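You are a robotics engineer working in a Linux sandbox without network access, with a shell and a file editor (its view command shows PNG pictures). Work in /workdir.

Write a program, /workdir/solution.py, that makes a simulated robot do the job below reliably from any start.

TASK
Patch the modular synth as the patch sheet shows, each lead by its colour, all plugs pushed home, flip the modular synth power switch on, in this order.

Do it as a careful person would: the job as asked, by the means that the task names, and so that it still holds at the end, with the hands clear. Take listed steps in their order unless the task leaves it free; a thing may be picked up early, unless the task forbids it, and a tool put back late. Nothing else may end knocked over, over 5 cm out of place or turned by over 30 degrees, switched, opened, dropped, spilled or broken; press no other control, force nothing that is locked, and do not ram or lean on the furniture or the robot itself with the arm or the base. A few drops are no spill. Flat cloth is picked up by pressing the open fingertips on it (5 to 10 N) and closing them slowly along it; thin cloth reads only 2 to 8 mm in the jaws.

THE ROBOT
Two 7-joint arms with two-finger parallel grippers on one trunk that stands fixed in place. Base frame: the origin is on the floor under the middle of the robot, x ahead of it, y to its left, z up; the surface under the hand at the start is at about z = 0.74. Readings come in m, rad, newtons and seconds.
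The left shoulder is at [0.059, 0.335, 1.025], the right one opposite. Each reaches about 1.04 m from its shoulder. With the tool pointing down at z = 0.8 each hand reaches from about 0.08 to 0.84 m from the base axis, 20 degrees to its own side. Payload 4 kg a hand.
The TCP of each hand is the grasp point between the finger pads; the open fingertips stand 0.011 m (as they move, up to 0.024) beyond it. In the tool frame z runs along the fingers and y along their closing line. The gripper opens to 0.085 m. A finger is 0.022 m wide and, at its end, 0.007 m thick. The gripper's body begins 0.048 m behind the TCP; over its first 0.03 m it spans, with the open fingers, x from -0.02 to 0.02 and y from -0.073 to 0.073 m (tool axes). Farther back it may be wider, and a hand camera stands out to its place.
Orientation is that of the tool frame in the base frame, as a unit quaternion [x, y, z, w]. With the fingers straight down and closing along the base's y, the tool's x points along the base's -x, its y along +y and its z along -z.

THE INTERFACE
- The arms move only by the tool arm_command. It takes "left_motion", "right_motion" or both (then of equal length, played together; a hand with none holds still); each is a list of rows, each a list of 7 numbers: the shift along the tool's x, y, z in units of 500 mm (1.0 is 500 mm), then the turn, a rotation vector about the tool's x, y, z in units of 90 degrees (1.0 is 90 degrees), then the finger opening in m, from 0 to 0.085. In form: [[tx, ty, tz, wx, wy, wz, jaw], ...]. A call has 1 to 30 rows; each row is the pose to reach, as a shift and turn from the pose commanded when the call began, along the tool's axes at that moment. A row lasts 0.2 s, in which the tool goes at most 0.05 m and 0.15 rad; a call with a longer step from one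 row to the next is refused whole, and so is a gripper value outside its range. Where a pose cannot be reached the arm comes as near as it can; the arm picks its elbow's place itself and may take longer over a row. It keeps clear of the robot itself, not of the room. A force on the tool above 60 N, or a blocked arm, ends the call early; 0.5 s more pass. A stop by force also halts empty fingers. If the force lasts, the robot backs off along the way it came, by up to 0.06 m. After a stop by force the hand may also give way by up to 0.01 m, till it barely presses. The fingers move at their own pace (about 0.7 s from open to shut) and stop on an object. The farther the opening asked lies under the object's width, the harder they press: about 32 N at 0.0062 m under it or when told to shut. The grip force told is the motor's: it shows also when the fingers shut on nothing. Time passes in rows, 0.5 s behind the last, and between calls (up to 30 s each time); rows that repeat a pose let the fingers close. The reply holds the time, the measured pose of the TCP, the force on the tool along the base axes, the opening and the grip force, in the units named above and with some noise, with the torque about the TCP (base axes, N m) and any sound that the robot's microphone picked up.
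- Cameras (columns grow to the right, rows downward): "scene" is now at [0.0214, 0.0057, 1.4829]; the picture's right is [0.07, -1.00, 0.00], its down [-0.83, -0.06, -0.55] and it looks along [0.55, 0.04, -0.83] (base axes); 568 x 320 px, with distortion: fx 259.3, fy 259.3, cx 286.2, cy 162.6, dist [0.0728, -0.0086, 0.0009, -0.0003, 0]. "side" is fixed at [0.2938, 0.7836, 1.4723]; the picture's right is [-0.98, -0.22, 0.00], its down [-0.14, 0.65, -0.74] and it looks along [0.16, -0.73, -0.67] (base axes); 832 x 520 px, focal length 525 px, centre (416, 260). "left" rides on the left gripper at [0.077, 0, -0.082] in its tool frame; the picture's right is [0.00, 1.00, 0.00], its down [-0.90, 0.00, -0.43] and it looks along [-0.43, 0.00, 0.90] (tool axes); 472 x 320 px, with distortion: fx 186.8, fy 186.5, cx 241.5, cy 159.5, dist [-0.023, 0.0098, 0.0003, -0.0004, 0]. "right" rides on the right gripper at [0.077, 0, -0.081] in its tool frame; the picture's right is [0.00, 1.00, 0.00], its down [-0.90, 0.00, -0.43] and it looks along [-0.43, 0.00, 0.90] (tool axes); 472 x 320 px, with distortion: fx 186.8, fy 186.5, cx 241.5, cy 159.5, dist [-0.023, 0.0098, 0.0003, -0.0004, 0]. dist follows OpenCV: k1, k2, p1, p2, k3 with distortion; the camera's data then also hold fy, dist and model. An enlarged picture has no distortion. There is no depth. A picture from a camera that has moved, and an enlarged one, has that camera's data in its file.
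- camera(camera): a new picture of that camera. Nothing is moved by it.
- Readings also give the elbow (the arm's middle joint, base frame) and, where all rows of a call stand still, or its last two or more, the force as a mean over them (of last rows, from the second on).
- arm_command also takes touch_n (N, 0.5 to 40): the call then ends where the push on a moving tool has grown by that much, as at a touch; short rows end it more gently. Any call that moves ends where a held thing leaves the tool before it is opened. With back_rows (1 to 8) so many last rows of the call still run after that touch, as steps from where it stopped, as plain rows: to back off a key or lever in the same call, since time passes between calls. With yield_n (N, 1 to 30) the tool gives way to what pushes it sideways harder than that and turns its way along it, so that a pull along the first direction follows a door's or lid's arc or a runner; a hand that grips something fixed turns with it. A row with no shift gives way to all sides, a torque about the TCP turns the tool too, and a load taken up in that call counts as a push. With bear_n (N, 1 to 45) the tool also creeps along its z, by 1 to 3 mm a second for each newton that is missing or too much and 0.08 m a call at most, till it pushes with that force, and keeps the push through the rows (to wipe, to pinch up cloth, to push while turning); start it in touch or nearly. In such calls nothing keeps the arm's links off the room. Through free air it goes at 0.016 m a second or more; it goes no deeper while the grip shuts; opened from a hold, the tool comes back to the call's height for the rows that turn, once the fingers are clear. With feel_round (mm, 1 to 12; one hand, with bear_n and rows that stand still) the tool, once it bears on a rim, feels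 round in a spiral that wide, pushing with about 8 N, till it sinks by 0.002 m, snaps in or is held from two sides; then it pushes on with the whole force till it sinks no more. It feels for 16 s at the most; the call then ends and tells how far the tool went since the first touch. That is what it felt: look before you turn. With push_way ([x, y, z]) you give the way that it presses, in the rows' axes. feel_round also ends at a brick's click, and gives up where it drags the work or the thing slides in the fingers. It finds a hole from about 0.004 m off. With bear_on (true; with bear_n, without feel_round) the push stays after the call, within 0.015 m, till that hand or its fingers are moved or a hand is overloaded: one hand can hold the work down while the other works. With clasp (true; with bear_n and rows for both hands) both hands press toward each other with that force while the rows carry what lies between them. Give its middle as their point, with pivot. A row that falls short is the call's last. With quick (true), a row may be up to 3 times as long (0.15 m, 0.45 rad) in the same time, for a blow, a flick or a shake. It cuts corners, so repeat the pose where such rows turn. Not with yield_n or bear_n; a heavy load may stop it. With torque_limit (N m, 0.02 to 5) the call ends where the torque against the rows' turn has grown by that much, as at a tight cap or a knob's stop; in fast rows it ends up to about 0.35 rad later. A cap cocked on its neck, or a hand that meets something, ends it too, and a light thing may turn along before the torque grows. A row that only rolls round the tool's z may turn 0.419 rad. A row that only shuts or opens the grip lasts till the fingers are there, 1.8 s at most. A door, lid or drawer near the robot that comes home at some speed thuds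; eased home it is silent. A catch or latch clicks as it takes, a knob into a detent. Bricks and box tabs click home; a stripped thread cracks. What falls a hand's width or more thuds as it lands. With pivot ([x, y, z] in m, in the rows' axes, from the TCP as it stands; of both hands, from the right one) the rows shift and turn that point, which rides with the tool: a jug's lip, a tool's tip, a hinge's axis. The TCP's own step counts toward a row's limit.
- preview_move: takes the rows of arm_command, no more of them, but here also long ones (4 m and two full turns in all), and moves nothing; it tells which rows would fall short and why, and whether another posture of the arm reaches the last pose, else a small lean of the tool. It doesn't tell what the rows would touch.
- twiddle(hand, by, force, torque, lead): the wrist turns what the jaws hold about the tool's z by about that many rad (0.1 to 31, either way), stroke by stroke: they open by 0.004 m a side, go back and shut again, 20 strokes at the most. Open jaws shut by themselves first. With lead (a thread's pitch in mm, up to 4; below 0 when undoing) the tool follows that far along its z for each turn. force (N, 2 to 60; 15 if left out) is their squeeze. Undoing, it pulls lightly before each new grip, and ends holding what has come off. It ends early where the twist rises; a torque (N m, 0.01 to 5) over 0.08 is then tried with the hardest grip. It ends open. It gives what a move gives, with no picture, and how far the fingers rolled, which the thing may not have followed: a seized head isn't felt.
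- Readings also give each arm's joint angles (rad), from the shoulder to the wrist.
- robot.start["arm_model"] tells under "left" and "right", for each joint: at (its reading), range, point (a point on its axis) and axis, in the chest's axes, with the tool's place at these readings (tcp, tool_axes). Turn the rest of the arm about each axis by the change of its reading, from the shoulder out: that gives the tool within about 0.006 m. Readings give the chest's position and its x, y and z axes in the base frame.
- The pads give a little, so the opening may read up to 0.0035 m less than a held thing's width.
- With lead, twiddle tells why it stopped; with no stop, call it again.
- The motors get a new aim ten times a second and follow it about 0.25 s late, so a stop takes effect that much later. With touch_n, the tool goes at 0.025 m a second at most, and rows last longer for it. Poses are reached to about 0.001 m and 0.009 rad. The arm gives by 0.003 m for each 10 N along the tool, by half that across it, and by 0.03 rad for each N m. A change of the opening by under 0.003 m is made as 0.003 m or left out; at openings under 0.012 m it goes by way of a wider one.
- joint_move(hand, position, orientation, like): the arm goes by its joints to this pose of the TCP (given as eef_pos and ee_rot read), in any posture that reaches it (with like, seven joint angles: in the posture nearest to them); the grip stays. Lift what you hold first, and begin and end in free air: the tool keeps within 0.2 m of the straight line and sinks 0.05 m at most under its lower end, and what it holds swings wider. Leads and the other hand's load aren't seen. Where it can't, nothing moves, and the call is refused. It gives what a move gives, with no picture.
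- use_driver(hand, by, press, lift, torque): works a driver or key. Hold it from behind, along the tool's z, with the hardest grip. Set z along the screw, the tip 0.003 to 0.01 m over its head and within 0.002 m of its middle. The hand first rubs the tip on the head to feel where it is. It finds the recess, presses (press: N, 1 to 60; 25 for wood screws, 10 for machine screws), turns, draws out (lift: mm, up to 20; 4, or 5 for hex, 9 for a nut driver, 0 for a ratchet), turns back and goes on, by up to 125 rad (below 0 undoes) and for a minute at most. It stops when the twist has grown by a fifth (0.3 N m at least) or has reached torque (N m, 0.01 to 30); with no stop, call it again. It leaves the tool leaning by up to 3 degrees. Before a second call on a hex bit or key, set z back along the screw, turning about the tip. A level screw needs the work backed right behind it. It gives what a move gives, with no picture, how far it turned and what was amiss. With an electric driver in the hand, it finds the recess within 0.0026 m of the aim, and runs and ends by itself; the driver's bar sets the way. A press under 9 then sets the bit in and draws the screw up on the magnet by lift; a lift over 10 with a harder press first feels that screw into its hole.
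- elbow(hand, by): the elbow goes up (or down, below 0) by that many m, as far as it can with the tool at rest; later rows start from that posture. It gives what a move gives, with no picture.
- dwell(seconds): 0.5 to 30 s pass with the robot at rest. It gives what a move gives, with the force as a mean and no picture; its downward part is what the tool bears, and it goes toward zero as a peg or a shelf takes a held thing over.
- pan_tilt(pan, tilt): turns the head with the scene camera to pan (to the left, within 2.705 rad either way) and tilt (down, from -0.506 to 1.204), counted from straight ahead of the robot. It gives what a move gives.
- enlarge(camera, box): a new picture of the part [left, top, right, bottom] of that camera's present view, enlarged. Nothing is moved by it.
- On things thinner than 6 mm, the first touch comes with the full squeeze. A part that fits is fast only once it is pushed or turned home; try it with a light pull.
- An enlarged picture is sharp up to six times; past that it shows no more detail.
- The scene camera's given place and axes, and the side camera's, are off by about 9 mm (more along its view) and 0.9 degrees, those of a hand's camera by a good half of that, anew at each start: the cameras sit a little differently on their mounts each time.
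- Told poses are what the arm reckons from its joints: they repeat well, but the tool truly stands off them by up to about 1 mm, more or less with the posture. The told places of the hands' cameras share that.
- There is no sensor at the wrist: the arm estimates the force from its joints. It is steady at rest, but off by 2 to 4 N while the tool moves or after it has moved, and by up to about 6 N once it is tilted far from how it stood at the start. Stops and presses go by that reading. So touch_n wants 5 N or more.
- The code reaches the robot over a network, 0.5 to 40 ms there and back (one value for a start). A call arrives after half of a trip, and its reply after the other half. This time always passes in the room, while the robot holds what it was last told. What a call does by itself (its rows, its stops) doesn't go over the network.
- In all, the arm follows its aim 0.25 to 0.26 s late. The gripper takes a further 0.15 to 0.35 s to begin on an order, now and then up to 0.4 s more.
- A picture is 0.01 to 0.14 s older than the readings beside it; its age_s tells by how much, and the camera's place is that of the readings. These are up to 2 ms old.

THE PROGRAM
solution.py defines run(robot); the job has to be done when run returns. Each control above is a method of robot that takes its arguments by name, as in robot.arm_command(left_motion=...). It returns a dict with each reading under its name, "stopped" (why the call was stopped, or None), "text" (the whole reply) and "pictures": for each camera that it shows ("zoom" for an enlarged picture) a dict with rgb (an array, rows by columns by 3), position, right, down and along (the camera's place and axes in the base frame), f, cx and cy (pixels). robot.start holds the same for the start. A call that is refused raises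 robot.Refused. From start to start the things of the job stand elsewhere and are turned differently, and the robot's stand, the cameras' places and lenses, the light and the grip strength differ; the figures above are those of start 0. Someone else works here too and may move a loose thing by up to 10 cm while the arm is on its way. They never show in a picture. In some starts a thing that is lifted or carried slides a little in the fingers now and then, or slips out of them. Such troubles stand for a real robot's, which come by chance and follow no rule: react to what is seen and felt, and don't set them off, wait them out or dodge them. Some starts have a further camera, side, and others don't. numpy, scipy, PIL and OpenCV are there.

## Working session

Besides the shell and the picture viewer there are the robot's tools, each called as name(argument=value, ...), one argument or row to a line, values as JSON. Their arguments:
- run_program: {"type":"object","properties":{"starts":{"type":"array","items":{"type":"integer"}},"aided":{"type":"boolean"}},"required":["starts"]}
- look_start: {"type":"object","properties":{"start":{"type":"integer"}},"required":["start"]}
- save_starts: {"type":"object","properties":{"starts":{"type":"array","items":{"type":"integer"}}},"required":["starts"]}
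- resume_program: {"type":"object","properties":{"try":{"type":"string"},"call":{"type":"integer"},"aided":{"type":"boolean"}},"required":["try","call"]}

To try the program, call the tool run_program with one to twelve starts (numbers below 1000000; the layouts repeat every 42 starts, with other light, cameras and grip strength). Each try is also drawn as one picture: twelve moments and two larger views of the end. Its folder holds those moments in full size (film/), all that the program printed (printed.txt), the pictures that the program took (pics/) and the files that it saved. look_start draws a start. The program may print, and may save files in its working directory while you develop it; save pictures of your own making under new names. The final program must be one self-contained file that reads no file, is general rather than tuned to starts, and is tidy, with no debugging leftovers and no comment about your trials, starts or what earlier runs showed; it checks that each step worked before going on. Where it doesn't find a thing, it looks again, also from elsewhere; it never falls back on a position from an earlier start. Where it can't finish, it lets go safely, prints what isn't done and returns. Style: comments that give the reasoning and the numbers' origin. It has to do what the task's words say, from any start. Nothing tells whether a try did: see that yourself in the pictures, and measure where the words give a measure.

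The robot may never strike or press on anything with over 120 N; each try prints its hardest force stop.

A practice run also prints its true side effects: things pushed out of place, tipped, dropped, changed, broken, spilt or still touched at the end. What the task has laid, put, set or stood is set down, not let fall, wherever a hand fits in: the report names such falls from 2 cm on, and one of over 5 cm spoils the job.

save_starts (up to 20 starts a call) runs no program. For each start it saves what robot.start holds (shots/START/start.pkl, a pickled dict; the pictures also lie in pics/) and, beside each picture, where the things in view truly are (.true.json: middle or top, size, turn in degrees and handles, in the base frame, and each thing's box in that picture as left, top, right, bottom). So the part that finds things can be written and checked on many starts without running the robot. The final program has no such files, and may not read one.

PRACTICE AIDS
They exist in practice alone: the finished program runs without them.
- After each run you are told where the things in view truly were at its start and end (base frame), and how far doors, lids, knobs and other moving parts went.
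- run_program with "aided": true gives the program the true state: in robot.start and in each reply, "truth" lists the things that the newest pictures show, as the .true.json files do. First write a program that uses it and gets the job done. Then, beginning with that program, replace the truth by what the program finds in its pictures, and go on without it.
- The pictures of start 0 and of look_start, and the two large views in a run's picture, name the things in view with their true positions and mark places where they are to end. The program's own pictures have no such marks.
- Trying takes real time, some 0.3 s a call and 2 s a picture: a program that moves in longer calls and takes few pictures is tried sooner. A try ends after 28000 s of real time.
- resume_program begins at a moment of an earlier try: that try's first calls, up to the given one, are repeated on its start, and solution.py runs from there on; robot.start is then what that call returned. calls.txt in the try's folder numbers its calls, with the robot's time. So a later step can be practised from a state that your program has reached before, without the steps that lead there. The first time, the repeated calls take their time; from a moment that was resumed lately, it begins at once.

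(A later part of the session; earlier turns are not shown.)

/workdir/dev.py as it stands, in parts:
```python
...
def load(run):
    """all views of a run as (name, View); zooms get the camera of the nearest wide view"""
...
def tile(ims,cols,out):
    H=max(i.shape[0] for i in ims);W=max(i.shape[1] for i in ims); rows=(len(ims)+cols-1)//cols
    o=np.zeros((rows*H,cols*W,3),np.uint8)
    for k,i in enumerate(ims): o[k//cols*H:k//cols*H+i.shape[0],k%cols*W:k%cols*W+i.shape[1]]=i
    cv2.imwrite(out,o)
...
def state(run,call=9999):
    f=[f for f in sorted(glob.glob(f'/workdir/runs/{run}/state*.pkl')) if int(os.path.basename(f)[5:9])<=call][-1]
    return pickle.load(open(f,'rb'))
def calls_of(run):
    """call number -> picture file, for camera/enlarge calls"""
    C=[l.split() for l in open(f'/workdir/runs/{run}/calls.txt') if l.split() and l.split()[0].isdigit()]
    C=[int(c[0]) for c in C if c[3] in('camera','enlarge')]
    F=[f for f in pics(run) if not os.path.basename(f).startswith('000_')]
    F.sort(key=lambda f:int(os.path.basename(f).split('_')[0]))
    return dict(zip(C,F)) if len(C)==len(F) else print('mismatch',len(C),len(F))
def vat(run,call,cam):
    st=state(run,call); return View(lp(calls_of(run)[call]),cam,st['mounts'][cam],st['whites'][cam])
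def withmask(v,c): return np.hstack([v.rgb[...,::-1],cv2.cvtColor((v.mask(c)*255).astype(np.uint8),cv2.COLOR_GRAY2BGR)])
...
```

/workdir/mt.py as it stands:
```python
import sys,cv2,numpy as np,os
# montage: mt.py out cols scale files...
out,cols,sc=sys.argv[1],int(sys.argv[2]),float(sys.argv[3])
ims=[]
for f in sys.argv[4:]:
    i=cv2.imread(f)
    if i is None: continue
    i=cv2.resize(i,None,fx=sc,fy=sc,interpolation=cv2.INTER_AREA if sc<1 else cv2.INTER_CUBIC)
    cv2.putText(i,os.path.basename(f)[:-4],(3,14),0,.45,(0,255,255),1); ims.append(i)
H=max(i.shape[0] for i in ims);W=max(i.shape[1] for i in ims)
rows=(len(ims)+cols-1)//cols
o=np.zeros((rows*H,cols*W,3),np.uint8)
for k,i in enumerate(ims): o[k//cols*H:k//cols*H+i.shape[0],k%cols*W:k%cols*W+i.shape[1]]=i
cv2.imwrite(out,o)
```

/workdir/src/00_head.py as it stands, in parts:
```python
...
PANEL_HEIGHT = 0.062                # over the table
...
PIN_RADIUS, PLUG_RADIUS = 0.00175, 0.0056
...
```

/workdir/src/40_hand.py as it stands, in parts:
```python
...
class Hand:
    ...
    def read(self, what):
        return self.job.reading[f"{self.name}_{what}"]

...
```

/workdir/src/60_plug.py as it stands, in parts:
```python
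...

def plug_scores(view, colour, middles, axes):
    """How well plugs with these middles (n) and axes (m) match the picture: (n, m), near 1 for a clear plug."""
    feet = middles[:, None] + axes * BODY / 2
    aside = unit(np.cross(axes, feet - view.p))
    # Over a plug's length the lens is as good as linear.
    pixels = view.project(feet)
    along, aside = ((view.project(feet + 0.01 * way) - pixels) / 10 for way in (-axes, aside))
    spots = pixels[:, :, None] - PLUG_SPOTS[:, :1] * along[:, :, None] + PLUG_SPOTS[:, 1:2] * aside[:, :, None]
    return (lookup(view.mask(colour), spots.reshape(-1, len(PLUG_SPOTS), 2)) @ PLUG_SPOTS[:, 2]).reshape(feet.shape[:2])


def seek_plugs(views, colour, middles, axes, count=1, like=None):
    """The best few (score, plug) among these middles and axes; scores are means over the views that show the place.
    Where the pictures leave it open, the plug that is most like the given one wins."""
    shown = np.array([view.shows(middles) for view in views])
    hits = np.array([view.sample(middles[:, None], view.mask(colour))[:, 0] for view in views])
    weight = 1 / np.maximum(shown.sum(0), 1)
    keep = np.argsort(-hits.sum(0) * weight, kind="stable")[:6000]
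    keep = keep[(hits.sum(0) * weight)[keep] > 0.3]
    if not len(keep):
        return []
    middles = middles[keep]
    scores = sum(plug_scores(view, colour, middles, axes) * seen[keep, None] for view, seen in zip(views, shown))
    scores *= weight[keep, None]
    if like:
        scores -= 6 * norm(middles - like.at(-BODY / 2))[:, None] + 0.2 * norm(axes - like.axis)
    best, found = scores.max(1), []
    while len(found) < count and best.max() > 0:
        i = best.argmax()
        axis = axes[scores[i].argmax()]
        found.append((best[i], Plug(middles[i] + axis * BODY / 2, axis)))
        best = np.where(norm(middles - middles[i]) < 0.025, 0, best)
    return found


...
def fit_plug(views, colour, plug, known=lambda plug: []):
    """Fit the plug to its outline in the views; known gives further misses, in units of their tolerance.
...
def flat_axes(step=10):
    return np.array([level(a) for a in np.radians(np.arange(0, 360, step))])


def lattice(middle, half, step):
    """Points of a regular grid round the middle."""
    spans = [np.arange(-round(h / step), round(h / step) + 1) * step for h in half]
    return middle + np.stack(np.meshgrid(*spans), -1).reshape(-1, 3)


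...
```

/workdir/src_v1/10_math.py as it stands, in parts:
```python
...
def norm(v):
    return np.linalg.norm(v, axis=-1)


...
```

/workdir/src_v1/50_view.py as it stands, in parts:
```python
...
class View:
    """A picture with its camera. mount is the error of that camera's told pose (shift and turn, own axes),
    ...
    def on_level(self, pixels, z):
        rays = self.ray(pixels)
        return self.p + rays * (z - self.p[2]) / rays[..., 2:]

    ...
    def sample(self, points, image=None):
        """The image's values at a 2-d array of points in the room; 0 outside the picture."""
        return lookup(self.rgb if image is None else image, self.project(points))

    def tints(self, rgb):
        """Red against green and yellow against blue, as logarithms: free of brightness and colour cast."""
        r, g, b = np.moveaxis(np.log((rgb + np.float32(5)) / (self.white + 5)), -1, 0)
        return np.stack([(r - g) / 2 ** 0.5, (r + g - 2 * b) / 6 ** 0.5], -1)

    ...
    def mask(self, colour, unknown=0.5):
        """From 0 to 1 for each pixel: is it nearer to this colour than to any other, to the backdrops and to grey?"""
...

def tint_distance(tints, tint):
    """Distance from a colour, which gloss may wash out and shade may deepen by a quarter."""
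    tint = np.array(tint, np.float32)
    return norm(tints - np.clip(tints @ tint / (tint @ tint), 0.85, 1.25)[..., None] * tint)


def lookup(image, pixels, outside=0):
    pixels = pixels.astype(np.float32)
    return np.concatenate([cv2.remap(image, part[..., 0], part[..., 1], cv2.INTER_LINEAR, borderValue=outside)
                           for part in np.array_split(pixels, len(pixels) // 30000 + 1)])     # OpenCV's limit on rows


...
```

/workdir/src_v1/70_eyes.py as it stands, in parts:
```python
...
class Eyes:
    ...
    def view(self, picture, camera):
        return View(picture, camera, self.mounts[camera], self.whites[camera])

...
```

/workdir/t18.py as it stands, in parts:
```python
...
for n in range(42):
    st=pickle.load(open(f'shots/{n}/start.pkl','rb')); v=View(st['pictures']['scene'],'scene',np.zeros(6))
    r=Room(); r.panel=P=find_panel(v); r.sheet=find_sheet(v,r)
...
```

```bash
cd /workdir && cat src/80_lead.py; cat dev.py sm.py
```

```text
# ---------------------------------------------------------------- one lead

HOVER = PIN + 0.012     # height of a plug's foot over the jack while it is lined up
HANG = 0.4              # of the held plug over the panel, so that the other one dangles above the plugged leads
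ENTERED = PIN - 0.003   # a foot lower than this over the jack has its pin in the hole, not on the nut


class Lead:
    """Brings one lead into its two jacks. One hand lifts it by a plug, the other catches the plug that then
    dangles, and each plugs its end in: a plug let go over the panel would land where no hand can take it."""

    def __init__(self, job, colour, jacks):
        self.job, self.eyes, self.room, self.colour = job, job.eyes, job.room, colour
        self.jacks = dict(zip(job.hands.values(), sorted(jacks)))   # the left hand serves the left jack
        self.sight = Sight(job, colour)

    def heading(self, hand, degrees):
        """A level direction, so many degrees from straight onto the panel, coming from the hand's own side."""
        return level(self.room.panel.yaw - hand.side * np.radians(degrees))

    def jack(self, hand):
        return self.room.panel.jack(self.jacks[hand])

    def close_on(self, hand, grip):
        """The body is 11 mm across its flats and 12 mm across its corners."""
        hand.grip(0)
        log("gap", hand.gap, hand.read("finger_force"))
        if not 0.0095 < hand.gap < 0.0135:
            raise Trouble("the fingers missed the plug")
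        hand.held = grip

    # -- taking it up

    def hang_poses(self, hand, grip, degrees, start, farthest=0.6):
        """Up from start till the lead hangs free, then across to over its jacks, as far as the arms reach at that
        height. The tool leans 30 degrees, so the cable leaves the plug towards the other hand and hangs there."""
        ahead, lean = self.heading(hand, degrees), np.arccos(grip.axis[2]) - np.radians(30)
        over = np.mean([self.jack(each) for each in self.jacks], 0) - 0.06 * ahead
        poses = []
        for (x, y, _), limit in ((start, farthest), (over, 0.53)):
            foot = np.array([np.clip(x, 0.36, limit), np.clip(y, -0.45, 0.45), self.room.panel.origin[2] + HANG])
            plug = Plug(foot, -np.cos(lean) * UP - np.sin(lean) * ahead)
            poses.append(pose_for(plug, grip, np.cos(lean) * ahead - np.sin(lean) * UP))
        return poses

    def hangs(self, hand, grip, start, and_insert):
        """Options (cost, poses) to hold the lead up; with and_insert they go on to the jack."""
        onward = self.insertions(hand, grip)[:2] if and_insert else [(0, [])]
        return [(cost + abs(degrees - 55) / 30 + 8 * (0.67 - farthest), self.hang_poses(hand, grip, degrees, start, farthest) + poses)
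                for degrees in (55, 75, 35, 15) for farthest in (0.67, 0.6, 0.53) if farthest == 0.67 or farthest < start[0]
                for cost, poses, *_ in onward]

    def pick_options(self, hand, plug):
        """The grip that also inserts is best. Next to the case only steeper ones fit, at the price of a second catch."""
        options = []
        for degrees, flipped in ((40, False), (65, False), (90, False), (90, True), (65, True)):
            grip = grip_of(np.radians(degrees), PLUG_RADIUS - 0.001, flipped)
            pose = pose_for(plug, grip, -UP)
            room = hand_room(self.room, [pose], JAW_NARROW)[0]
            lift = [shifted(pose, 0.09 * UP), pose, shifted(pose, 0.06 * UP)]
            if room < 0.002 or not hand.plan(lift, alone_from=0):
                continue
            cost = flipped + 100 * max(0, 0.012 - room) + 4 * max(0, -hand.side * plug.foot[1]) + self.sight.crowding.get(id(plug), 0)
            for and_insert in {degrees == 40, False}:
                options += [(cost + more + 5 * (not and_insert), lift + poses, hand, plug, grip)
                            for more, poses in self.hangs(hand, grip, plug.foot, and_insert)]
        return options

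    def pick(self):
        plugs = self.sight.find_loose()
        plans = [hand.best_plan([option for plug in plugs for option in self.pick_options(hand, plug)], alone_from=0)
                 for hand in self.jacks]
        if not any(plans):
            raise Trouble("no hand can get at the lead")
        cost, postures, (_, poses, hand, plug, grip) = min(filter(None, plans), key=lambda plan: plan[0])
        log("pick", hand.name, cost, plug, grip.axis, len(poses))
        self.job.park(hand.other)
        hand.grip(JAW_NARROW)
        hand.fly(postures[0])
        for height in (0.03, 0.012):
            plug = self.sight.look_again(hand, plug)
            hand.slide(shifted(pose_for(plug, grip, -UP), height * UP))
        hand.nudge(-0.017 * UP, touch_n=5)
        log("touch", hand.pose.p - pose_for(plug, grip, -UP).p, bool(self.job.reading["stopped"]), hand.force)
        hand.nudge(0.0015 * UP)     # closing, the fingertips move forward by about 1 mm
        self.close_on(hand, grip)
        hand.nudge(0.06 * UP, step=0.015)

    def hang(self, hand):
        start = hand.held.to_room(hand.pose).foot
        rise = [shifted(hand.pose, 0.1 * UP)] if abs(self.room.panel.local(start)[1]) < 0.1 and start[2] < self.room.table + 0.15 else []
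        for and_insert in (True, False):
            planned = hand.best_plan([(cost, rise + poses) for cost, poses in self.hangs(hand, hand.held, start, and_insert)],
                                     2, from_here=True, alone_from=len(rise) + 3)
            if planned:
                return hand.trace(planned[1][:steps_through([hand.pose] + planned[2][1])[1][len(rise) + 2] + 1])
        raise Trouble("the lead cannot be held up")

    def catch(self, hand):
        holder = hand.other
        self.job.call("dwell", seconds=3.5)     # the swing dies in about 5 s
        self.sight.check_grip(holder)
        near = holder.held.to_room(holder.pose).at(-BODY) + 0.055 * unit(holder.pose.R[:, 2] * [1, 1, 0]) - 0.26 * UP
        plug = self.sight.dangling(["scene", holder.name, hand.name], near, (0.09, 0.09, 0.06), 0.004)
        if not plug:
            raise Trouble("the dangling plug is not to be seen")
        log("dangles", plug.at(-BODY / 2) - near)
        # If the holder's own grip is no good for the jack, this hand will have to hold the lead up in its turn.
        onward = self.insertions(hand, FREE_GRIP)[:4] if self.can_insert(holder) else self.hangs(hand, FREE_GRIP, plug.foot, True)
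        options = []
        for degrees, (cost, poses, *_) in itertools.product((75, 55, 95, 30), onward + [(10, [])]):
            ahead = self.heading(hand, degrees)
            pose = pose_for(plug, FREE_GRIP, ahead)
            options.append((cost + abs(degrees - 75) / 30, [shifted(pose, -0.07 * pose.R[:, 2]), pose, *poses], ahead))
        planned = hand.best_plan(options, alone_from=2)
        if not planned:
            raise Trouble("the dangling plug cannot be reached")
        ahead = planned[2][2]
        log("catch", hand.name, planned[0], ahead)
        self.room.dangling = plug.at(PIN)
        try:
            hand.fly(planned[1][0])
        finally:
            self.room.dangling = None
        hand.grip(0.036)
        pose = pose_for(self.sight.settled(["scene", hand.name], plug), FREE_GRIP, ahead)
        hand.slide(shifted(pose, -0.04 * pose.R[:, 2]))
        hand.slide(pose, step=0.015)
        self.close_on(hand, FREE_GRIP)

    def let_dangle(self, hand):
        """The hands trade heights, and this one lets its plug go where it will hang, to catch it anew."""
        holder = hand.other
        start = holder.held.to_room(holder.pose).foot
        for and_insert in (True, False):
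            for _, poses in self.job.ranked(self.hangs(holder, holder.held, start, and_insert))[:8]:
                if not holder.plan(poses, from_here=True, alone_from=0):
                    continue
                rise = holder.plan(poses[:2], from_here=True, alone_from=0)[1]
                for aside, drop in ((0.1, 0.17), (0.14, 0.13), (0.16, 0.08)):
                    low = poses[1].p - aside * self.heading(hand, 90) + 0.03 * self.heading(hand, 0) - drop * UP
                    step_back = shifted(hand.pose, -0.06 * self.heading(hand, 90))
                    sink = hand.plan([step_back, Pose(low, hand.pose.R)], from_here=True, alone_from=0)
                    if sink and self.move_in_turns((holder, hand), (rise, sink[1])):
                        log("let dangle", hand.name, aside)
                        return self.let_go(hand, 0.05)
        raise Trouble("the hands cannot trade heights")

    def move_in_turns(self, hands, courses):
        turns = in_turns(hands, courses)
        for hand, postures in turns or []:
            hand.trace(postures)
        return bool(turns)

    def let_go(self, hand, jaw=JAW_NARROW):
        hand.held = None
        hand.grip(jaw)
        hand.nudge(-0.07 * hand.aim.R[:, 2], step=0.02)

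    # -- bringing it to the jacks

    def stances(self, hand, grip, height):
        """(cost, pose, heading) with a plug so held at that height over the hand's jack, the clearest first."""
        jack, stances = self.jacks[hand], []
        others = [self.room.panel.jack(other) for other in self.room.plugged if other != jack]
        for degrees in range(-30, 121, 15):
            ahead = self.heading(hand, degrees)
            pose = pose_for(Plug(self.jack(hand) + height * UP, -UP), grip, ahead)
            if hand_room(self.room, [pose], 2 * PLUG_RADIUS, jack)[0] < 0.002 or not len(hand.chain.postures(pose)):
                continue
            # A plugged lead stands up from its plug for some 90 mm before it bends over.
            middles, radii = hand_outline(pose.p[None], pose.R[None], JAW_NARROW)
            cables = [(post_distance(middles, other, 0.11, 0.003) - radii).min() for other in others]
            stances.append((abs(degrees - 60) / 45 + sum(60 * max(0, 0.025 - room) for room in cables), pose, ahead))
        return sorted(stances, key=lambda stance: stance[0])

    def insertions(self, hand, grip):
        """Options (cost, poses, heading) to bring the held plug down over its jack, and in till it stands by itself."""
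        if not 15 < np.degrees(np.arctan2(grip.axis[0], grip.axis[2])) < 55:
            return []
        return [(cost, [shifted(pose, 0.14 * UP - 0.02 * ahead), shifted(pose, (HOVER - 0.006) * UP), pose], ahead)
                for cost, pose, ahead in self.stances(hand, grip, 0.006)]

    def can_insert(self, hand):
        return bool(hand.best_plan(self.insertions(hand, hand.held), 1, from_here=True, alone_from=0))

    def watch_posts(self, hand, worker_ahead):
        """Options (cost, poses) for the hand to look across the other's work, low, from in front of the case."""
        panel = self.room.panel
        jack = self.jack(hand.other)
        target, u = jack + 0.02 * UP, panel.local(jack)[0]
        options = []
        for aside, v, w, degrees in itertools.product((0.1, 0.13, 0.16), (-0.105, -0.135), (0.09, 0.125), (90, 70)):
            ahead = self.heading(hand, degrees)
            pose = Pose(panel.place([u - hand.side * aside, v, w]), attitude(np.arctan2(ahead[1], ahead[0]), GRIP_ANGLE))
            lens = self.eyes.lens(hand.name, pose)
            sight, line = unit((target - lens.p) * [1, 1, 0]), np.linspace(lens.p, target, 40)
            hidden = sum(post_distance(line, panel.jack(other), 0.06, 0.007).min() < 0.004 for other in self.room.plugged)
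            # Its own fingers hide what lies straight ahead, and two lines of sight tell most at right angles.
            cost = (3 * hidden + 3 * (sight @ ahead > np.cos(np.radians(13))) + 4 * (sight @ worker_ahead) ** 2
                    + 10 * norm(target - lens.p) + 10 * w)
            if len(hand.chain.postures(pose)):
                options.append((cost, [shifted(pose, (0.19 - w) * UP), pose]))
        return options

    def bring_both(self):
        """One plug to over its jack, the other hand to where it can watch. Gives the first hand."""
        for hand in sorted(self.jacks, key=lambda hand: self.jacks[hand][1]):
            for cost, poses, ahead in self.job.ranked(self.insertions(hand, hand.held))[:5]:
                if not hand.plan(poses, from_here=True, alone_from=0):
                    continue
                course = hand.plan(poses[:2], from_here=True, alone_from=0)[1]
                for _, post in self.job.ranked(self.watch_posts(hand.other, ahead))[:12]:
                    watch = hand.other.plan(post, from_here=True, alone_from=0)
                    if watch and self.move_in_turns((hand, hand.other), (course, watch[1])):
                        log("bring", hand.name, cost, ahead, self.room.panel.local(post[-1].p))
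                        return hand
        raise Trouble("the hands cannot bring the lead to its jacks")

    def bring_second(self, hand):
        _, _, (_, poses, ahead) = hand.best_plan(self.insertions(hand, hand.held), from_here=True, alone_from=0)
        course = hand.plan(poses[:2], from_here=True, alone_from=0)[1]
        watcher, outlines = hand.other, arm_outline(hand.chain, course, hand.gap)

        def makes_way(post):
            middles, radii = hand_outline(post.p[None], post.R[None], JAW_NARROW)
            return apart(*outlines, middles[0], radii).min() > 0.012

        posts = [(cost, post[1:]) for cost, post in self.watch_posts(watcher, ahead) if makes_way(post[1])]
        watch = watcher.best_plan(posts, from_here=True)
        log("second", hand.name, ahead, watch and self.room.panel.local(watch[2][1][-1].p))
        if watch:
            watcher.trace(watch[1])
        if not watch or hand.room_round(course).min() < 0:
            self.job.withdraw(watcher)
            self.job.park(watcher)
        hand.trace(course)

    # -- plugging it in

    def line_up(self, hand):
        """The pin upright and 5 mm over the jack; a jack takes a pin that is up to 1.8 mm off."""
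        for _ in range(3):
            plug = self.sight.at_jack(hand)
            goal = pose_for(Plug(self.jack(hand) + (PIN + 0.005) * UP, -UP), hand.held, hand.pose.R[:, 2])
            log("align", (plug.at(PIN) - self.jack(hand)) * 1e3, plug.axis)
            hand.correct(goal)
            if norm((plug.at(PIN) - self.jack(hand))[:2]) + 0.03 * norm(plug.axis[:2]) < 0.003:
                return

    def height(self, hand):
        """Of the held plug's foot over its jack."""
        plug = self.sight.at_jack(hand)
        log("height", (plug.foot - self.jack(hand)) * 1e3, plug.axis)
        return plug.foot[2] - self.jack(hand)[2]

    def insert(self, hand):
        self.sight.mounts, snaps = {}, self.job.snaps
        self.line_up(hand)
        hand.nudge(-0.011 * UP, touch_n=7)      # the first 6 mm of the jack take about 3 N
        height = self.height(hand)
        if height > ENTERED:
            hand.slide(hand.aim, rest=4, bear_n=12, feel_round=5, push_way=(-UP @ hand.aim.R).tolist())
            log("felt", self.job.reading["stopped"])
            height = self.height(hand)
        if height > ENTERED:
            hand.nudge(0.015 * UP)
            raise Trouble("the pin does not find the jack")
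        # A plug that slides in the pads lets the hand sink further than itself: stop 3 mm over the panel.
        spare = hand_room(self.room, [hand.pose], hand.gap, self.jacks[hand])[0] - 0.001
        home = self.job.snaps > snaps or self.push(hand, min(height + 0.003, spare))
        height = self.height(hand)
        self.room.plugged[self.jacks[hand]] = self.colour
        self.let_go(hand)
        if not home or height > 0.003:
            self.press_home(hand, max(height, 0))

    def push(self, hand, travel):
        """Down in steps of 3 mm, 35 N at most, till the jack's spring is heard to snap; then the push is taken off."""
        snaps, floor, unloaded = self.job.snaps, hand.pose.p[2] - travel, hand.force[2]
        for _ in range(12):
            hand.nudge(-0.003 * UP, step=0.0015, rest=2)
            log("push", (hand.pose.p[2] - floor) * 1e3, hand.force, self.job.snaps - snaps)
            if self.job.snaps > snaps or hand.pose.p[2] < floor or hand.force[2] - unloaded > 35:
                break
        hand.slide(hand.pose)
        return self.job.snaps > snaps

    def reach_for(self, hand, grip, height):
        """The open fingers round the plug that stands in the hand's jack."""
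        options = []
        for cost, pose, _ in self.stances(hand, grip, height):
            back = shifted(pose, -0.07 * pose.R[:, 2])
            options.append((cost + 2 * norm(turn_of(hand.pose.R.T @ pose.R)), [shifted(back, 0.11 * UP), back, pose]))
        planned = hand.best_plan([(cost, poses[1:]) for cost, poses in options if norm(poses[1].p - hand.pose.p) < 0.08],
                                 1, from_here=True, skip=self.jacks[hand])
        hand.grip(JAW_NARROW)
        if planned:
            hand.slide(planned[2][1][0])
        else:
            self.job.withdraw(hand)
            planned = hand.best_plan(options, skip=self.jacks[hand])
            if not planned:
                raise Trouble("the plug in the jack cannot be reached")
            hand.fly(planned[1][0])
            hand.trace(planned[1][:steps_through(planned[2][1])[1][1] + 1])
        hand.slide(planned[2][1][-1], step=0.015)

    def press_home(self, hand, height):
        """Where friction alone would not carry the push, the pads bear on the plug's shoulder."""
        self.reach_for(hand, SHOULDER_GRIP, height)
        hand.grip(0)
        log("shoulder", hand.gap)
        if hand.gap > 0.003:
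            self.push(hand, height + 0.005)
        self.let_go(hand)

    def unplug(self, hand):
        """The other plug is lost or badly held: begin anew from this one, whose place is known."""
        self.reach_for(hand, FREE_GRIP, 0)
        self.close_on(hand, FREE_GRIP)
        hand.nudge(0.035 * UP, step=0.003)
        del self.room.plugged[self.jacks[hand]]

    # -- the whole

    def step(self):
        holding = [hand for hand in self.jacks if hand.held is not None]
        to_go = [hand for hand, jack in self.jacks.items() if jack not in self.room.plugged]
        if len(to_go) == 1:
            hand = to_go[0]
            if hand.held is None or not self.can_insert(hand):
                return self.unplug(hand.other)
            self.bring_second(hand)
            checkpoint(self.job, "insert2")  #DEV
            self.insert(hand)
        elif not holding:
            self.pick()
        elif len(holding) == 1:
            self.hang(holding[0])
            self.catch(holding[0].other)
        else:
            for hand in holding:
                self.sight.check_grip(hand)
                if not self.can_insert(hand):
                    return self.let_dangle(hand)
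            first = self.bring_both()
            checkpoint(self.job, "insert1")  #DEV
            self.insert(first)

    def patch(self):
        """Each step goes by what the hands hold and what is plugged, so after a trouble it just goes on from there."""
        self.job.troubles = 0
        for _ in range(30):
            if all(jack in self.room.plugged for jack in self.jacks.values()):
                break
            checkpoint(self.job, self.colour)  #DEV
            try:
                self.step()
            except Trouble as trouble:
                log("TROUBLE", trouble)
                self.job.troubles += 1
                if self.job.troubles > TRIES:
                    raise
                self.job.collect_hands()
        for hand in self.jacks:
            self.job.withdraw(hand)


import glob,json,pickle,sys,os,time
for _f in sorted(glob.glob('/workdir/src/[0-9]*.py')): exec(compile(open(_f).read(),_f,'exec'))
from cam import lp
np.set_printoptions(precision=4,suppress=True,linewidth=150)
def pics(run): return sorted(glob.glob(f'/workdir/runs/{run}/pics/*.png'))
def load(run):
    """all views of a run as (name, View); zooms get the camera of the nearest wide view"""
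    out=[];last={}
    for f in pics(run):
        n=os.path.basename(f)[:-4]; cam=n.split('_')[1]; p=lp(f)
        if cam=='zoom':
            cam=p.get('camera') or min(last,key=lambda c:np.linalg.norm(np.array(last[c])-p['position']))
        else: last[cam]=p['position']
        out.append((n,View(p,cam,np.zeros(6))))
    return out
def draw(view,pts,col=(0,255,0),img=None,sc=1,r=1):
    img=cv2.resize(view.rgb[...,::-1],None,fx=sc,fy=sc,interpolation=cv2.INTER_CUBIC) if img is None else img
    for p in np.reshape(view.project(pts),(-1,2)):
        if np.all(np.abs(p)<5000): cv2.circle(img,tuple(np.round(((p+.5)*sc-.5)*16).astype(int).tolist()),r*16,col,-1,cv2.LINE_AA,4)
    return img
def tile(ims,cols,out):
    H=max(i.shape[0] for i in ims);W=max(i.shape[1] for i in ims); rows=(len(ims)+cols-1)//cols
    o=np.zeros((rows*H,cols*W,3),np.uint8)
    for k,i in enumerate(ims): o[k//cols*H:k//cols*H+i.shape[0],k%cols*W:k%cols*W+i.shape[1]]=i
    cv2.imwrite(out,o)
def chains(s=0):
    st=pickle.load(open(f'/workdir/shots/{s}/start.pkl','rb'))
    return {n:Chain(st['arm_model'][n],np.array(st['chest position']),np.array(st['chest axes'])) for n in('left','right')}
def state(run,call=9999):
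    f=[f for f in sorted(glob.glob(f'/workdir/runs/{run}/state*.pkl')) if int(os.path.basename(f)[5:9])<=call][-1]
    return pickle.load(open(f,'rb'))
def calls_of(run):
    """call number -> picture file, for camera/enlarge calls"""
    C=[l.split() for l in open(f'/workdir/runs/{run}/calls.txt') if l.split() and l.split()[0].isdigit()]
    C=[int(c[0]) for c in C if c[3] in('camera','enlarge')]
    F=[f for f in pics(run) if not os.path.basename(f).startswith('000_')]
    F.sort(key=lambda f:int(os.path.basename(f).split('_')[0]))
    return dict(zip(C,F)) if len(C)==len(F) else print('mismatch',len(C),len(F))
def vat(run,call,cam):
    st=state(run,call); return View(lp(calls_of(run)[call]),cam,st['mounts'][cam],st['whites'][cam])
def withmask(v,c): return np.hstack([v.rgb[...,::-1],cv2.cvtColor((v.mask(c)*255).astype(np.uint8),cv2.COLOR_GRAY2BGR)])
log=lambda *a: (lambda o: None)(print(f"[{LOG[0]:.0f}s c0 f0]",*[round(float(t),4) if isinstance(t,(float,np.floating)) else t for t in a]))
import sys,re,os
# sm.py RUN [pattern] : condensed log
run=sys.argv[1]; f=f'runs/{run}/log.txt'
L=open(f if os.path.exists(f) else f'runs/{run}/printed.txt').read().split('\n')
out='';push=[]
for l in L:
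    w=l.split()
    if len(w)<4: continue
    k=w[3]; nums=[float(x) for x in re.findall(r'-?\d+\.?\d*(?:e-?\d+)?',l.split(']',1)[-1])]
    if k=='=====': out+=f'\n{w[4]:6} {w[0][1:]} {w[1]}:'
    elif k=='pick': out+=f' pick{w[4][0].upper()}{round(__import__("math").degrees(__import__("math").acos(nums[-2])))}'
    elif k=='catch': out+=' catch'
    elif k=='let': out+=' SWAP'
    elif k in('bring','second'): out+=f' |{w[4][0].upper()}'; push=[]
    elif k=='align': out+=f' a{(nums[0]**2+nums[1]**2)**.5:.1f}'
    elif k=='height': out+=(f' F{max(push):.0f}/{len(push)}' if push else '')+f' h{nums[2]:.1f}'; push=[]
    elif k=='push': push.append(nums[3])
    elif k=='felt': out+=' FELT'
    elif k=='shoulder': out+=' SHOULDER'
    elif k=='HEARD': out+='*' if 'snap' in l else ' HEARD'+l.split('HEARD')[1]
    elif k=='TROUBLE': out+=f' !{w[1]}{w[2]}'+l.split('TROUBLE')[1][:32]
    elif k.isupper(): out+=' '+l.split(']',1)[1][:60]
print(run+out)
```

```bash
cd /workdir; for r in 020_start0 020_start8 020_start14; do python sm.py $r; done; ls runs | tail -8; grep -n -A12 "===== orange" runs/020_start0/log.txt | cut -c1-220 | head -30
```

```text
020_start0
green  75s c38: pickL40 catch |L a1.3 h8.7* F14/5 h-0.3 |R a1.0 h9.5* F10/4 h-0.2
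blue   175s c131: pickR90 catch SWAP catch |R a10.7 a0.8 h9.8* F12/5 h-0.9 |L !c237f28] the right arm was stopped (stop HEARD : pop catch |R a0.7 h9.5* F10/4 h-0.7 |L a2.3 a0.7 h8.8* F11/5 h-1.4
purple 406s c330: pickL40 catch |R a1.8 h12.4* FELT h-0.3 h-1.9 |L a4.0 a0.3 h11.8 FELT h3.5* F18/6 h-1.3
red    515s c435: pickR90 !c465f57] the dangling plug is not to be  catch SWAP catch |R a2.0 h9.0* F9/5 h-1.4 |L a3.0 a1.4 h10.1* F20/6 h-0.8
pink   666s c569: pickL40 catch |R a1.2 h11.0* F13/6 h-0.4 |L a2.7 a2.2 h9.8 F30/10 h3.5 SHOULDER
orange 800s c687: pickR40 !c710f89] the plug is not where it was pickR40 !c726f89] the plug is not where it was pickR40 !c742f89] the plug is not where it was pickR40 !c758f89] the plug is not where it was pickR40 !c774f89] the plug is not where it was pickR40 !c793f89] the plug is not where it was pickR40 !c811f89] the plug is not where it was
020_start8
green  74s c38: pickL40 catch |L a1.0 h8.8* F13/5 h-0.3 |R a1.6 h9.3* F16/5 h-0.4
blue   175s c132: pickR40 catch |R a1.1 a0.0 h10.2* F24/7 h-1.3 |L a1.2 h9.6* F17/5 h-0.7
purple 292s c234: pickL40 catch |R a0.7 h9.9* F21/6 h-3.6 |L a2.7 a1.2 h9.1* F21/7 h-1.4
red    401s c341: pickR90 catch SWAP catch |R a2.0 h9.0* F11/4 h-1.2 |L a1.5 a0.2 h8.9* F10/4 h0.4
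pink   537s c465: pickR90 catch SWAP catch !c545f65] the dangling plug is not to be  catch !c576f67] the dangling plug is not to be  !c578f67] the lead cannot be held up !c580f67] the lead cannot be held up catch SWAP !c619f73] the dangling plug is not to be  !c629f74] the dangling plug is not to be  catch !c658f76] the dangling plug is not to be 
020_start14
green  83s c42: pickR90 catch SWAP catch |L a1.2 h9.4* F15/5 h-0.5 |R a2.7 a0.5 h11.3 FELT h4.2* F22/6 h-0.8
blue   210s c166: pickR40 catch |R a3.5 a0.5 h9.3* F12/5 h-0.7 |L a0.5 h8.6* F15/5 h-1.3
purple 318s c266: pickL40 catch |R a1.2 h12.8 FELT h4.5* F19/5 h-1.1 |L a2.2 h12.2 FELT h3.6* F26/6 h-2.0
red    436s c375: pickR40 catch |R a1.1 h9.8* F24/7 h-0.5 |L a3.4 a5.0 a1.3 h8.5* F11/4 h-1.2
pink   550s c479: pickL40 catch |R a3.0 a0.9 h12.6* FELT h-0.3 h-0.8 |L a3.6 a0.1 h9.9* F32/9 h-0.7
orange 673s c598: pickR40 !c621f80] the plug is not where it was pickR40 !c646f80] the plug is not where it was pickR40 !c671f80] the plug is not where it was pickR40 !c696f80] the plug is not where it was pickR40 !c720f80] the plug is not where it was pickR40 !c744f80] the plug is not where it was pickR40 !c769f80] the plug is not where it was
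015_start0
016_start0
017_start0
018_start0
019_start0
020_start0
020_start14
020_start8grep: runs/020_start0/log.txt: No such file or directory
```

```bash
cd /workdir && export OMP_NUM_THREADS=1 && cat > t20.py <<'E'
from dev import *
ims=[]
for run,call in (('020_start0',710),('020_start14',621)):
    C=calls_of(run); c=max(k for k in C if k<=call)
    v=vat(run,c,'right'); print(run,c,v.white)
    ims.append(withmask(v,'orange'))
tile(ims,1,'v/a.png')
E
python t20.py
```

```text
020_start0 710 [181. 165. 168.]
020_start14 621 [155. 169. 181.]
```

View /workdir/v/a.png

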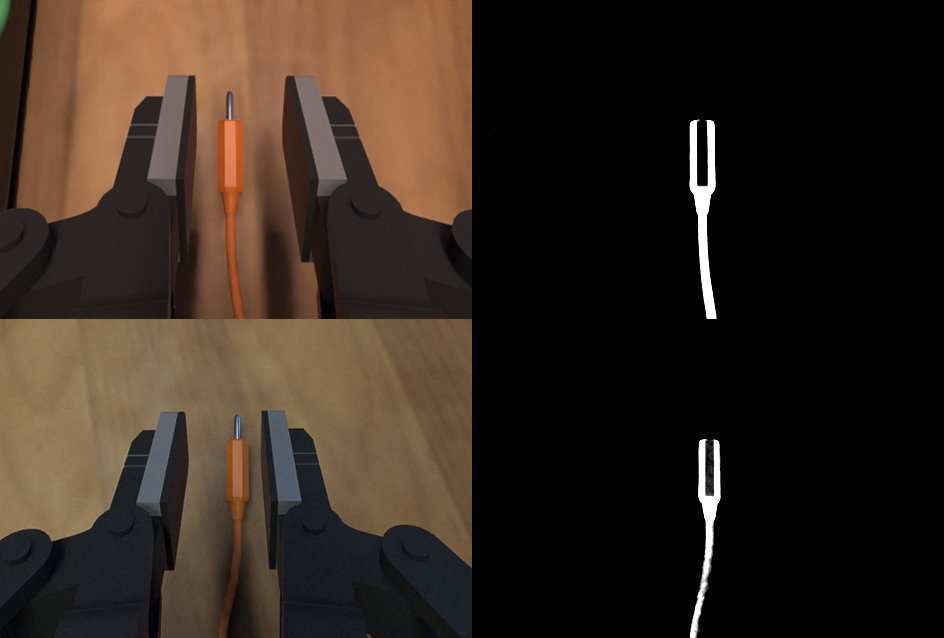

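```bash
cd /workdir && export OMP_NUM_THREADS=1 && cat > t20.py <<'E'
from dev import *
ims=[]
for run,call in (('020_start0',710),('020_start14',621)):
    C=calls_of(run); c=max(k for k in C if k<=call)
    v=vat(run,c,'right')
    t=v.tints(cv2.GaussianBlur(v.rgb.astype(np.float32),(0,0),1))
    pts=[(230,150),(222,150),(238,150),(200,30),(300,30),(232,250),(250,280)] if '0_start0' in run else [(238,150),(230,150),(246,150),(100,50),(350,50),(234,230),(255,260)]
    for x,y in pts: print(run,(x,y),v.rgb[y,x],t[y,x])
E
python t20.py; python - <<'E'
from dev import *
import glob
# wood tints across the starts (scene camera), relative to rough white
E
```

```text
020_start0 (230, 150) [227 133  92] [0.3031 0.4832]
020_start0 (222, 150) [171  77  28] [0.4717 1.0139]
020_start0 (238, 150) [194  91  34] [0.4538 1.0022]
020_start0 (200, 30) [175 122  84] [0.1865 0.41  ]
020_start0 (300, 30) [153 104  74] [0.2029 0.3945]
020_start0 (232, 250) [174  86  44] [0.417  0.7524]
020_start0 (250, 280) [125  86  61] [0.1897 0.3816]
020_start14 (238, 150) [163 109  73] [0.3346 0.5524]
020_start14 (230, 150) [140  75  25] [0.4751 1.0713]
020_start14 (246, 150) [122  71  38] [0.4036 0.7167]
020_start14 (100, 50) [142 119  85] [0.1778 0.4136]
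020_start14 (350, 50) [128 103  71] [0.2028 0.4585]
020_start14 (234, 230) [81 47 28] [0.4152 0.6775]
020_start14 (255, 260) [74 60 46] [0.1961 0.3705]
```

```bash
cd /workdir && export OMP_NUM_THREADS=1 && python - <<'E'
import re
p='src/60_plug.py'; s=open(p).read()
s=s.replace('''def plug_scores(view, colour, middles, axes):''','''def plug_scores(view, mask, middles, axes):''')
s=s.replace('''lookup(view.mask(colour), spots.reshape''','''lookup(mask, spots.reshape''')
s=s.replace('''    hits = np.array([view.sample(middles[:, None], view.mask(colour))[:, 0] for view in views])''','''    masks = [view.filled_mask(colour, middles.mean(0)) for view in views]
    hits = np.array([view.sample(middles[:, None], mask)[:, 0] for view, mask in zip(views, masks)])''')
s=s.replace('''sum(plug_scores(view, colour, middles, axes) * seen[keep, None] for view, seen in zip(views, shown))''','''sum(plug_scores(view, mask, middles, axes) * seen[keep, None] for view, mask, seen in zip(views, masks, shown))''')
open(p,'w').write(s)
p='src/50_view.py'; s=open(p).read()
s=s.replace('''

def tint_distance(''','''
    def filled_mask(self, colour, near):
        """The mask with gloss filled in, for plugs near a point: a facet (4.6 mm) that mirrors a lamp loses its colour."""
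        size = min(int(0.0055 * self.f[0] / norm(near - self.p)), 60) | 1
        return cv2.morphologyEx(self.mask(colour), cv2.MORPH_CLOSE, cv2.getStructuringElement(cv2.MORPH_ELLIPSE, (size, size)))


def tint_distance(''',1)
open(p,'w').write(s)
E
cat > t20.py <<'E'
from dev import *
for run,call in (('020_start0',710),('020_start14',621)):
    C=calls_of(run); c=max(k for k in C if k<=call)
    v=vat(run,c,'right'); st=state(run,c)
    near=v.on_level(np.array([234.,160]),st['panel'][0][2]-PANEL_HEIGHT+PLUG_RADIUS)
    f=seek_plugs([v],'orange',lattice(near,(.025,.025,0),.0025),flat_axes(),1)
    print(f, fit_plug([v],'orange',f[0][1],lambda p: [(p.foot[2] - near[2]) / 0.0003, p.axis[2] / 0.02]))
E
python t20.py; ls shots/8/pics shots/19/pics; python mt.py v/a.png 2 1.0 shots/8/pics/000_side.png shots/19/pics/000_scene.png shots/8/pics/000_scene.png shots/11/pics/000_scene.png 2>&1 | tail -1
```

```text
[(np.float64(1.2), Plug(foot=array([ 0.6822, -0.0587,  0.7447]), axis=array([0., 1., 0.])))] (Plug(foot=array([ 0.6836, -0.0568,  0.7447]), axis=array([0.0427, 0.9991, 0.0003])), [40], np.float64(0.0008205033952925885))
[(np.float64(1.2), Plug(foot=array([ 0.5374, -0.3358,  0.7468]), axis=array([-0.1736, -0.9848,  0.    ])))] (Plug(foot=array([ 0.5363, -0.3345,  0.7468]), axis=array([-0.2446, -0.9696,  0.    ])), [40], np.float64(0.0008214089198765039))
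shots/19/pics:
000_left.json
000_left.png
000_left.true.json
000_right.json
000_right.png
000_right.true.json
000_scene.json
000_scene.png
000_scene.true.json
000_side.json
000_side.png
000_side.true.json

shots/8/pics:
000_left.json
000_left.png
000_left.true.json
000_right.json
000_right.png
000_right.true.json
000_scene.json
000_scene.png
000_scene.true.json
000_side.json
000_side.png
000_side.true.json
```

```bash
cd /workdir && export OMP_NUM_THREADS=1 && cat > t21.py <<'E'
from dev import *
ims=[]
for s in (3,8,19,23,11,38):
    st=pickle.load(open(f'shots/{s}/start.pkl','rb'))
    cam='side' if 'side' in st['pictures'] else 'scene'
    v=View(st['pictures'][cam],cam,np.zeros(6))
    T=json.load(open(f'shots/{s}/pics/000_scene.true.json'))
    if s==3: print(str(T)[:1500])
    # top-down rectified
    vs=View(st['pictures']['scene'],'scene',np.zeros(6))
    g=np.stack(np.meshgrid(np.arange(.65,-.05,-.0014),np.arange(1.05,.4,-.0014)),-1)
    P=np.stack([g[...,1],g[...,0],np.full(g.shape[:2],.745)],-1)
    im=v.sample(P)[...,::-1].copy(); cv2.putText(im,f'{s} {cam}',(5,20),0,.6,(255,255,255),2); ims.append(im)
tile(ims,3,'v/a.png')
E
python t21.py
```

```text
{'time_s': 0.0, 'things': [{'name': 'yellow patch lead', 'centre': [0.353, 0.203, 0.743], 'corners': [[0.353, 0.349, 0.746], [0.352, 0.057, 0.746], [0.352, 0.057, 0.746], [0.353, 0.349, 0.746]], 'top_z': 0.746, 'box': [179, 198, 254, 210]}, {'name': 'yellow plug', 'centre': [0.353, 0.377, 0.746], 'size': [0.011, 0.011, 0.044], 'yaw': -5.0, 'tilt': 90, 'foot_top_z': [0.74, 0.751], 'box': [164, 208, 179, 213]}, {'name': 'yellow plug', 'centre': [0.352, 0.029, 0.746], 'size': [0.011, 0.011, 0.044], 'yaw': -5.0, 'tilt': 90, 'foot_top_z': [0.74, 0.751], 'box': [254, 196, 267, 200]}, {'name': 'blue patch lead', 'centre':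 [0.384, -0.346, 0.743], 'corners': [[0.361, -0.202, 0.746], [0.407, -0.49, 0.746], [0.407, -0.49, 0.746], [0.361, -0.202, 0.746]], 'top_z': 0.746, 'box': [317, 170, 378, 189]}, {'name': 'blue plug', 'centre': [0.357, -0.174, 0.746], 'size': [0.011, 0.011, 0.044], 'yaw': 5.0, 'tilt': 90, 'foot_top_z': [0.74, 0.751], 'box': [305, 187, 317, 192]}, {'name': 'blue plug', 'centre': [0.411, -0.518, 0.746], 'size': [0.011, 0.011, 0.044], 'yaw': 5.0, 'tilt': 90, 'foot_top_z': [0.74, 0.751], 'box': [377, 167, 387, 171]}, {'name': 'green patch lead', 'centre': [0.398, 0.181, 0.743], 'corners': [[0.383, 0.035, 0.746], [0.383, 0.035, 0.746], [0.411, 0.326, 0.746], [0.411, 0.326, 0.746]], 'top_z': 0.746, 'box': [187, 190, 259, 195]}, {'name': 'green plug', 'centre': [0.414, 0.354, 0.746], 'size': [0.011, 0.011, 0.044], 'yaw': -10.0, 'tilt': 90, 'foot_top_z': [0.74, 0.751], 'box'
```

View /workdir/v/a.png

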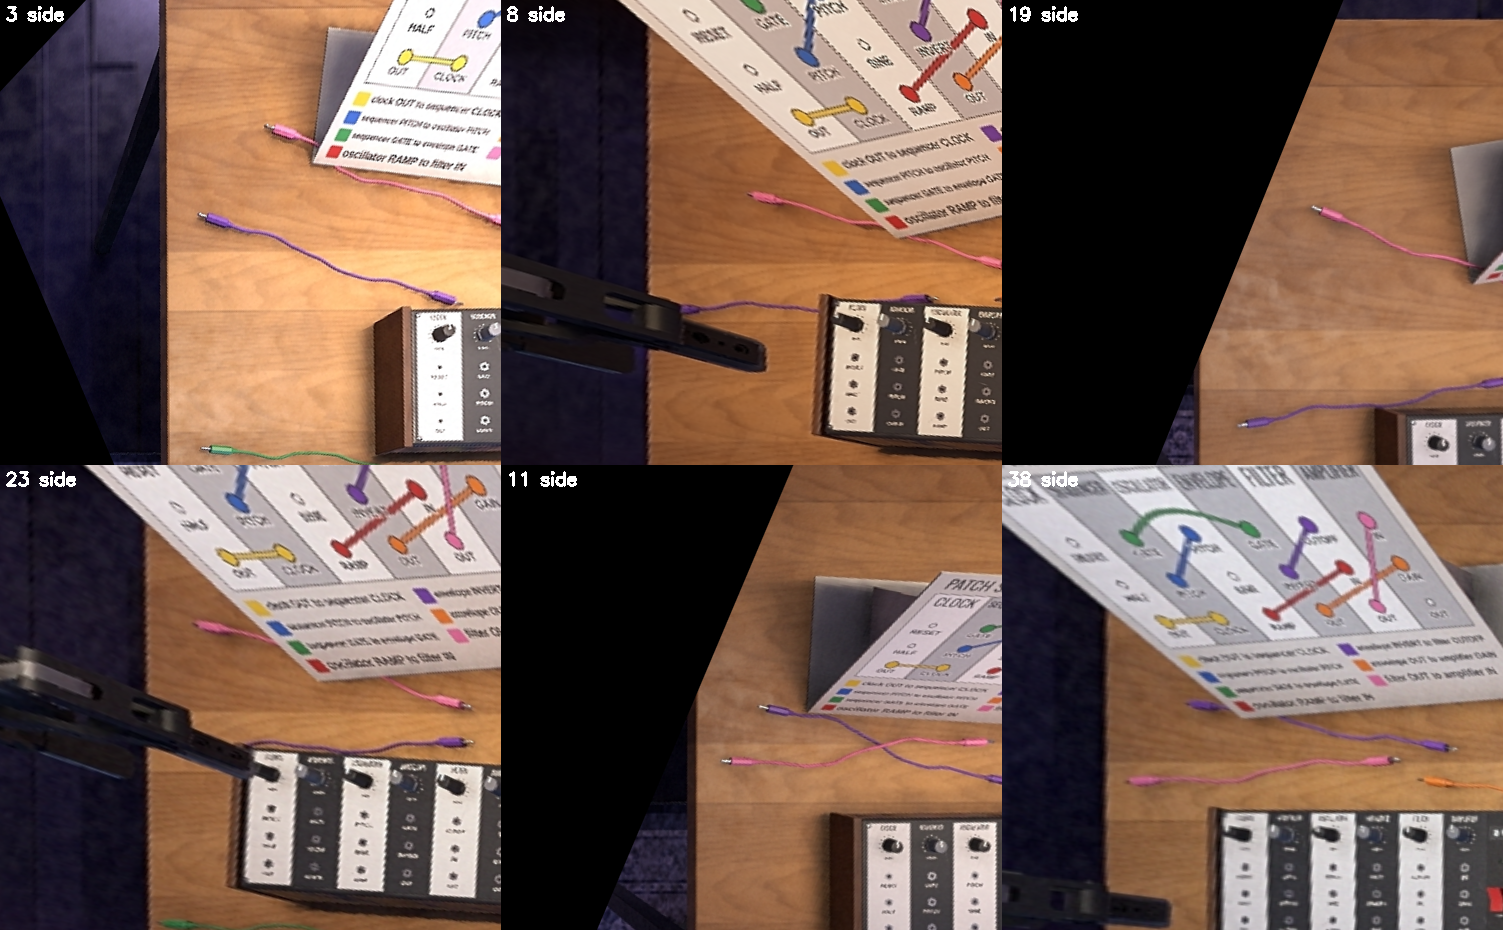

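```bash
cd /workdir && grep -n "" runs/020_start0/printed.txt | sed -n '/===== pink/,/===== orange/p' | tail -32 | cut -c1-200; sed -n '660,690p' runs/020_start0/calls.txt | cut -c1-170; ls runs/020_start0/state06*
```

```text
276:[744s c639 f84] push 12.2919 [ 0.2 -1.7  3. ] 0
277:[746s c640 f84] push 9.9919 [-0.7 -1.9  3.2] 0
278:[747s c641 f84] push 7.7919 [-1.3 -2.   4.1] 0
279:[749s c642 f84] push 6.5919 [-2.3 -1.9  8.4] 0
280:[750s c643 f84] push 5.6919 [-4.  -2.1 12.7] 0
281:[752s c644 f84] HEARD : snap
282:[752s c644 f84] push 1.4919 [-3.9 -1.4 10. ] 1
283:[753s c647 f84] in_hand right 0.579 [ 9.723   0.6881 35.0757] 39.6373 0.0196 [7, 16] [] 4.7672 0.0119
284:[753s c647 f85] height [-0.8913  1.2477 -0.4215] [-0.0075  0.0448 -0.999 ]
285:[757s c649 f85] second left [ 0.8745 -0.4851  0.    ] [ 0.216 -0.135  0.09 ]
286:[764s c654 f85] registered left [ 0.1247 -0.1471  0.023   0.2674  1.6355  0.4552] 0.7966
287:[764s c656 f85] registered right [-2.0326  0.5344 -0.2105  0.0796 -1.3919  0.1479] 0.4792
288:[764s c657 f85] in_hand left 0.9247 [ 6.7326  0.4215 41.0218] 39.1914 0.0089 [28, 24] ['left'] 0.5498 0.0112
289:[764s c657 f86] align [-2.628  -0.3848 14.481 ] [ 0.0077 -0.0248 -0.9997]
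290:[766s c660 f86] in_hand left 0.906 [ 7.1256 -0.1063 39.3132] 40.5987 0.0037 [26, 28] ['left', 'right'] 0.3223 0.0112
291:[766s c660 f87] align [-2.2013  0.1095  6.558 ] [-0.0194  0.0064 -0.9998]
292:[768s c664 f87] in_hand left 0.878 [ 7.6708  0.0726 39.0144] 42.3202 0.0054 [32, 27] ['right'] 0.4231 0.0112
293:[768s c664 f88] height [ 0.1247 -0.0027  9.8024] [-0.0257  0.0177 -0.9995]
294:[771s c665 f88] push 11.8024 [-5.4  1.6  7.3] 0
295:[772s c666 f88] push 8.9024 [-3.8  1.5  7.9] 0
296:[774s c667 f88] push 8.3024 [-4.3  1.7  9.7] 0
297:[775s c668 f88] push 7.9024 [-4.6  2.4 14.9] 0
298:[777s c669 f88] push 7.2024 [-5.3  2.4 17.8] 0
299:[778s c670 f88] push 6.7024 [-6.2  4.4 20.8] 0
300:[780s c671 f88] push 4.8024 [-6.9  4.8 22.9] 0
301:[782s c672 f88] push 3.3024 [-5.1  5.1 25.2] 0
302:[783s c673 f88] push 1.6024 [-4.7  6.3 26.4] 0
303:[785s c674 f88] push -0.4976 [-6.7  7.9 29.5] 0
304:[785s c677 f88] in_hand left 0.8279 [ 5.6187  0.3741 32.4141] 45.5033 0.0142 [34, 22] [] 0.9922 0.0112
305:[785s c677 f89] height [ 0.8435 -0.3061  3.4899] [-0.0371  0.0358 -0.9987]
306:[794s c683 f89] shoulder 0.0025
307:[800s c687 f89] ===== orange
660 766.1 s enlarge
661 767.5 s arm_command
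662 768.5 s arm_command
663 768.5 s enlarge
664 768.6 s enlarge
665 770.8 s arm_command
666 772.3 s arm_command
667 773.8 s arm_command
668 775.4 s arm_command
669 776.9 s arm_command
670 778.4 s arm_command
671 780.0 s arm_command
672 781.5 s arm_command
673 783.0 s arm_command
674 784.6 s arm_command
675 785.3 s arm_command
676 785.3 s enlarge
677 785.3 s enlarge
678 787.4 s arm_command
679 788.8 s arm_command
680 790.0 s arm_command
681 790.9 s arm_command
682 792.5 s arm_command
683 794.0 s arm_command
684 795.5 s arm_command
685 796.8 s arm_command
686 798.4 s joint_move
687 800.1 s joint_move
688 800.1 s enlarge
689 800.2 s camera
690 800.9 s enlarge
runs/020_start0/state0620_pink.pkl
runs/020_start0/state0630_insert1.pkl
runs/020_start0/state0649_pink.pkl
runs/020_start0/state0653_insert2.pkl
runs/020_start0/state0689_orange.pkl
```

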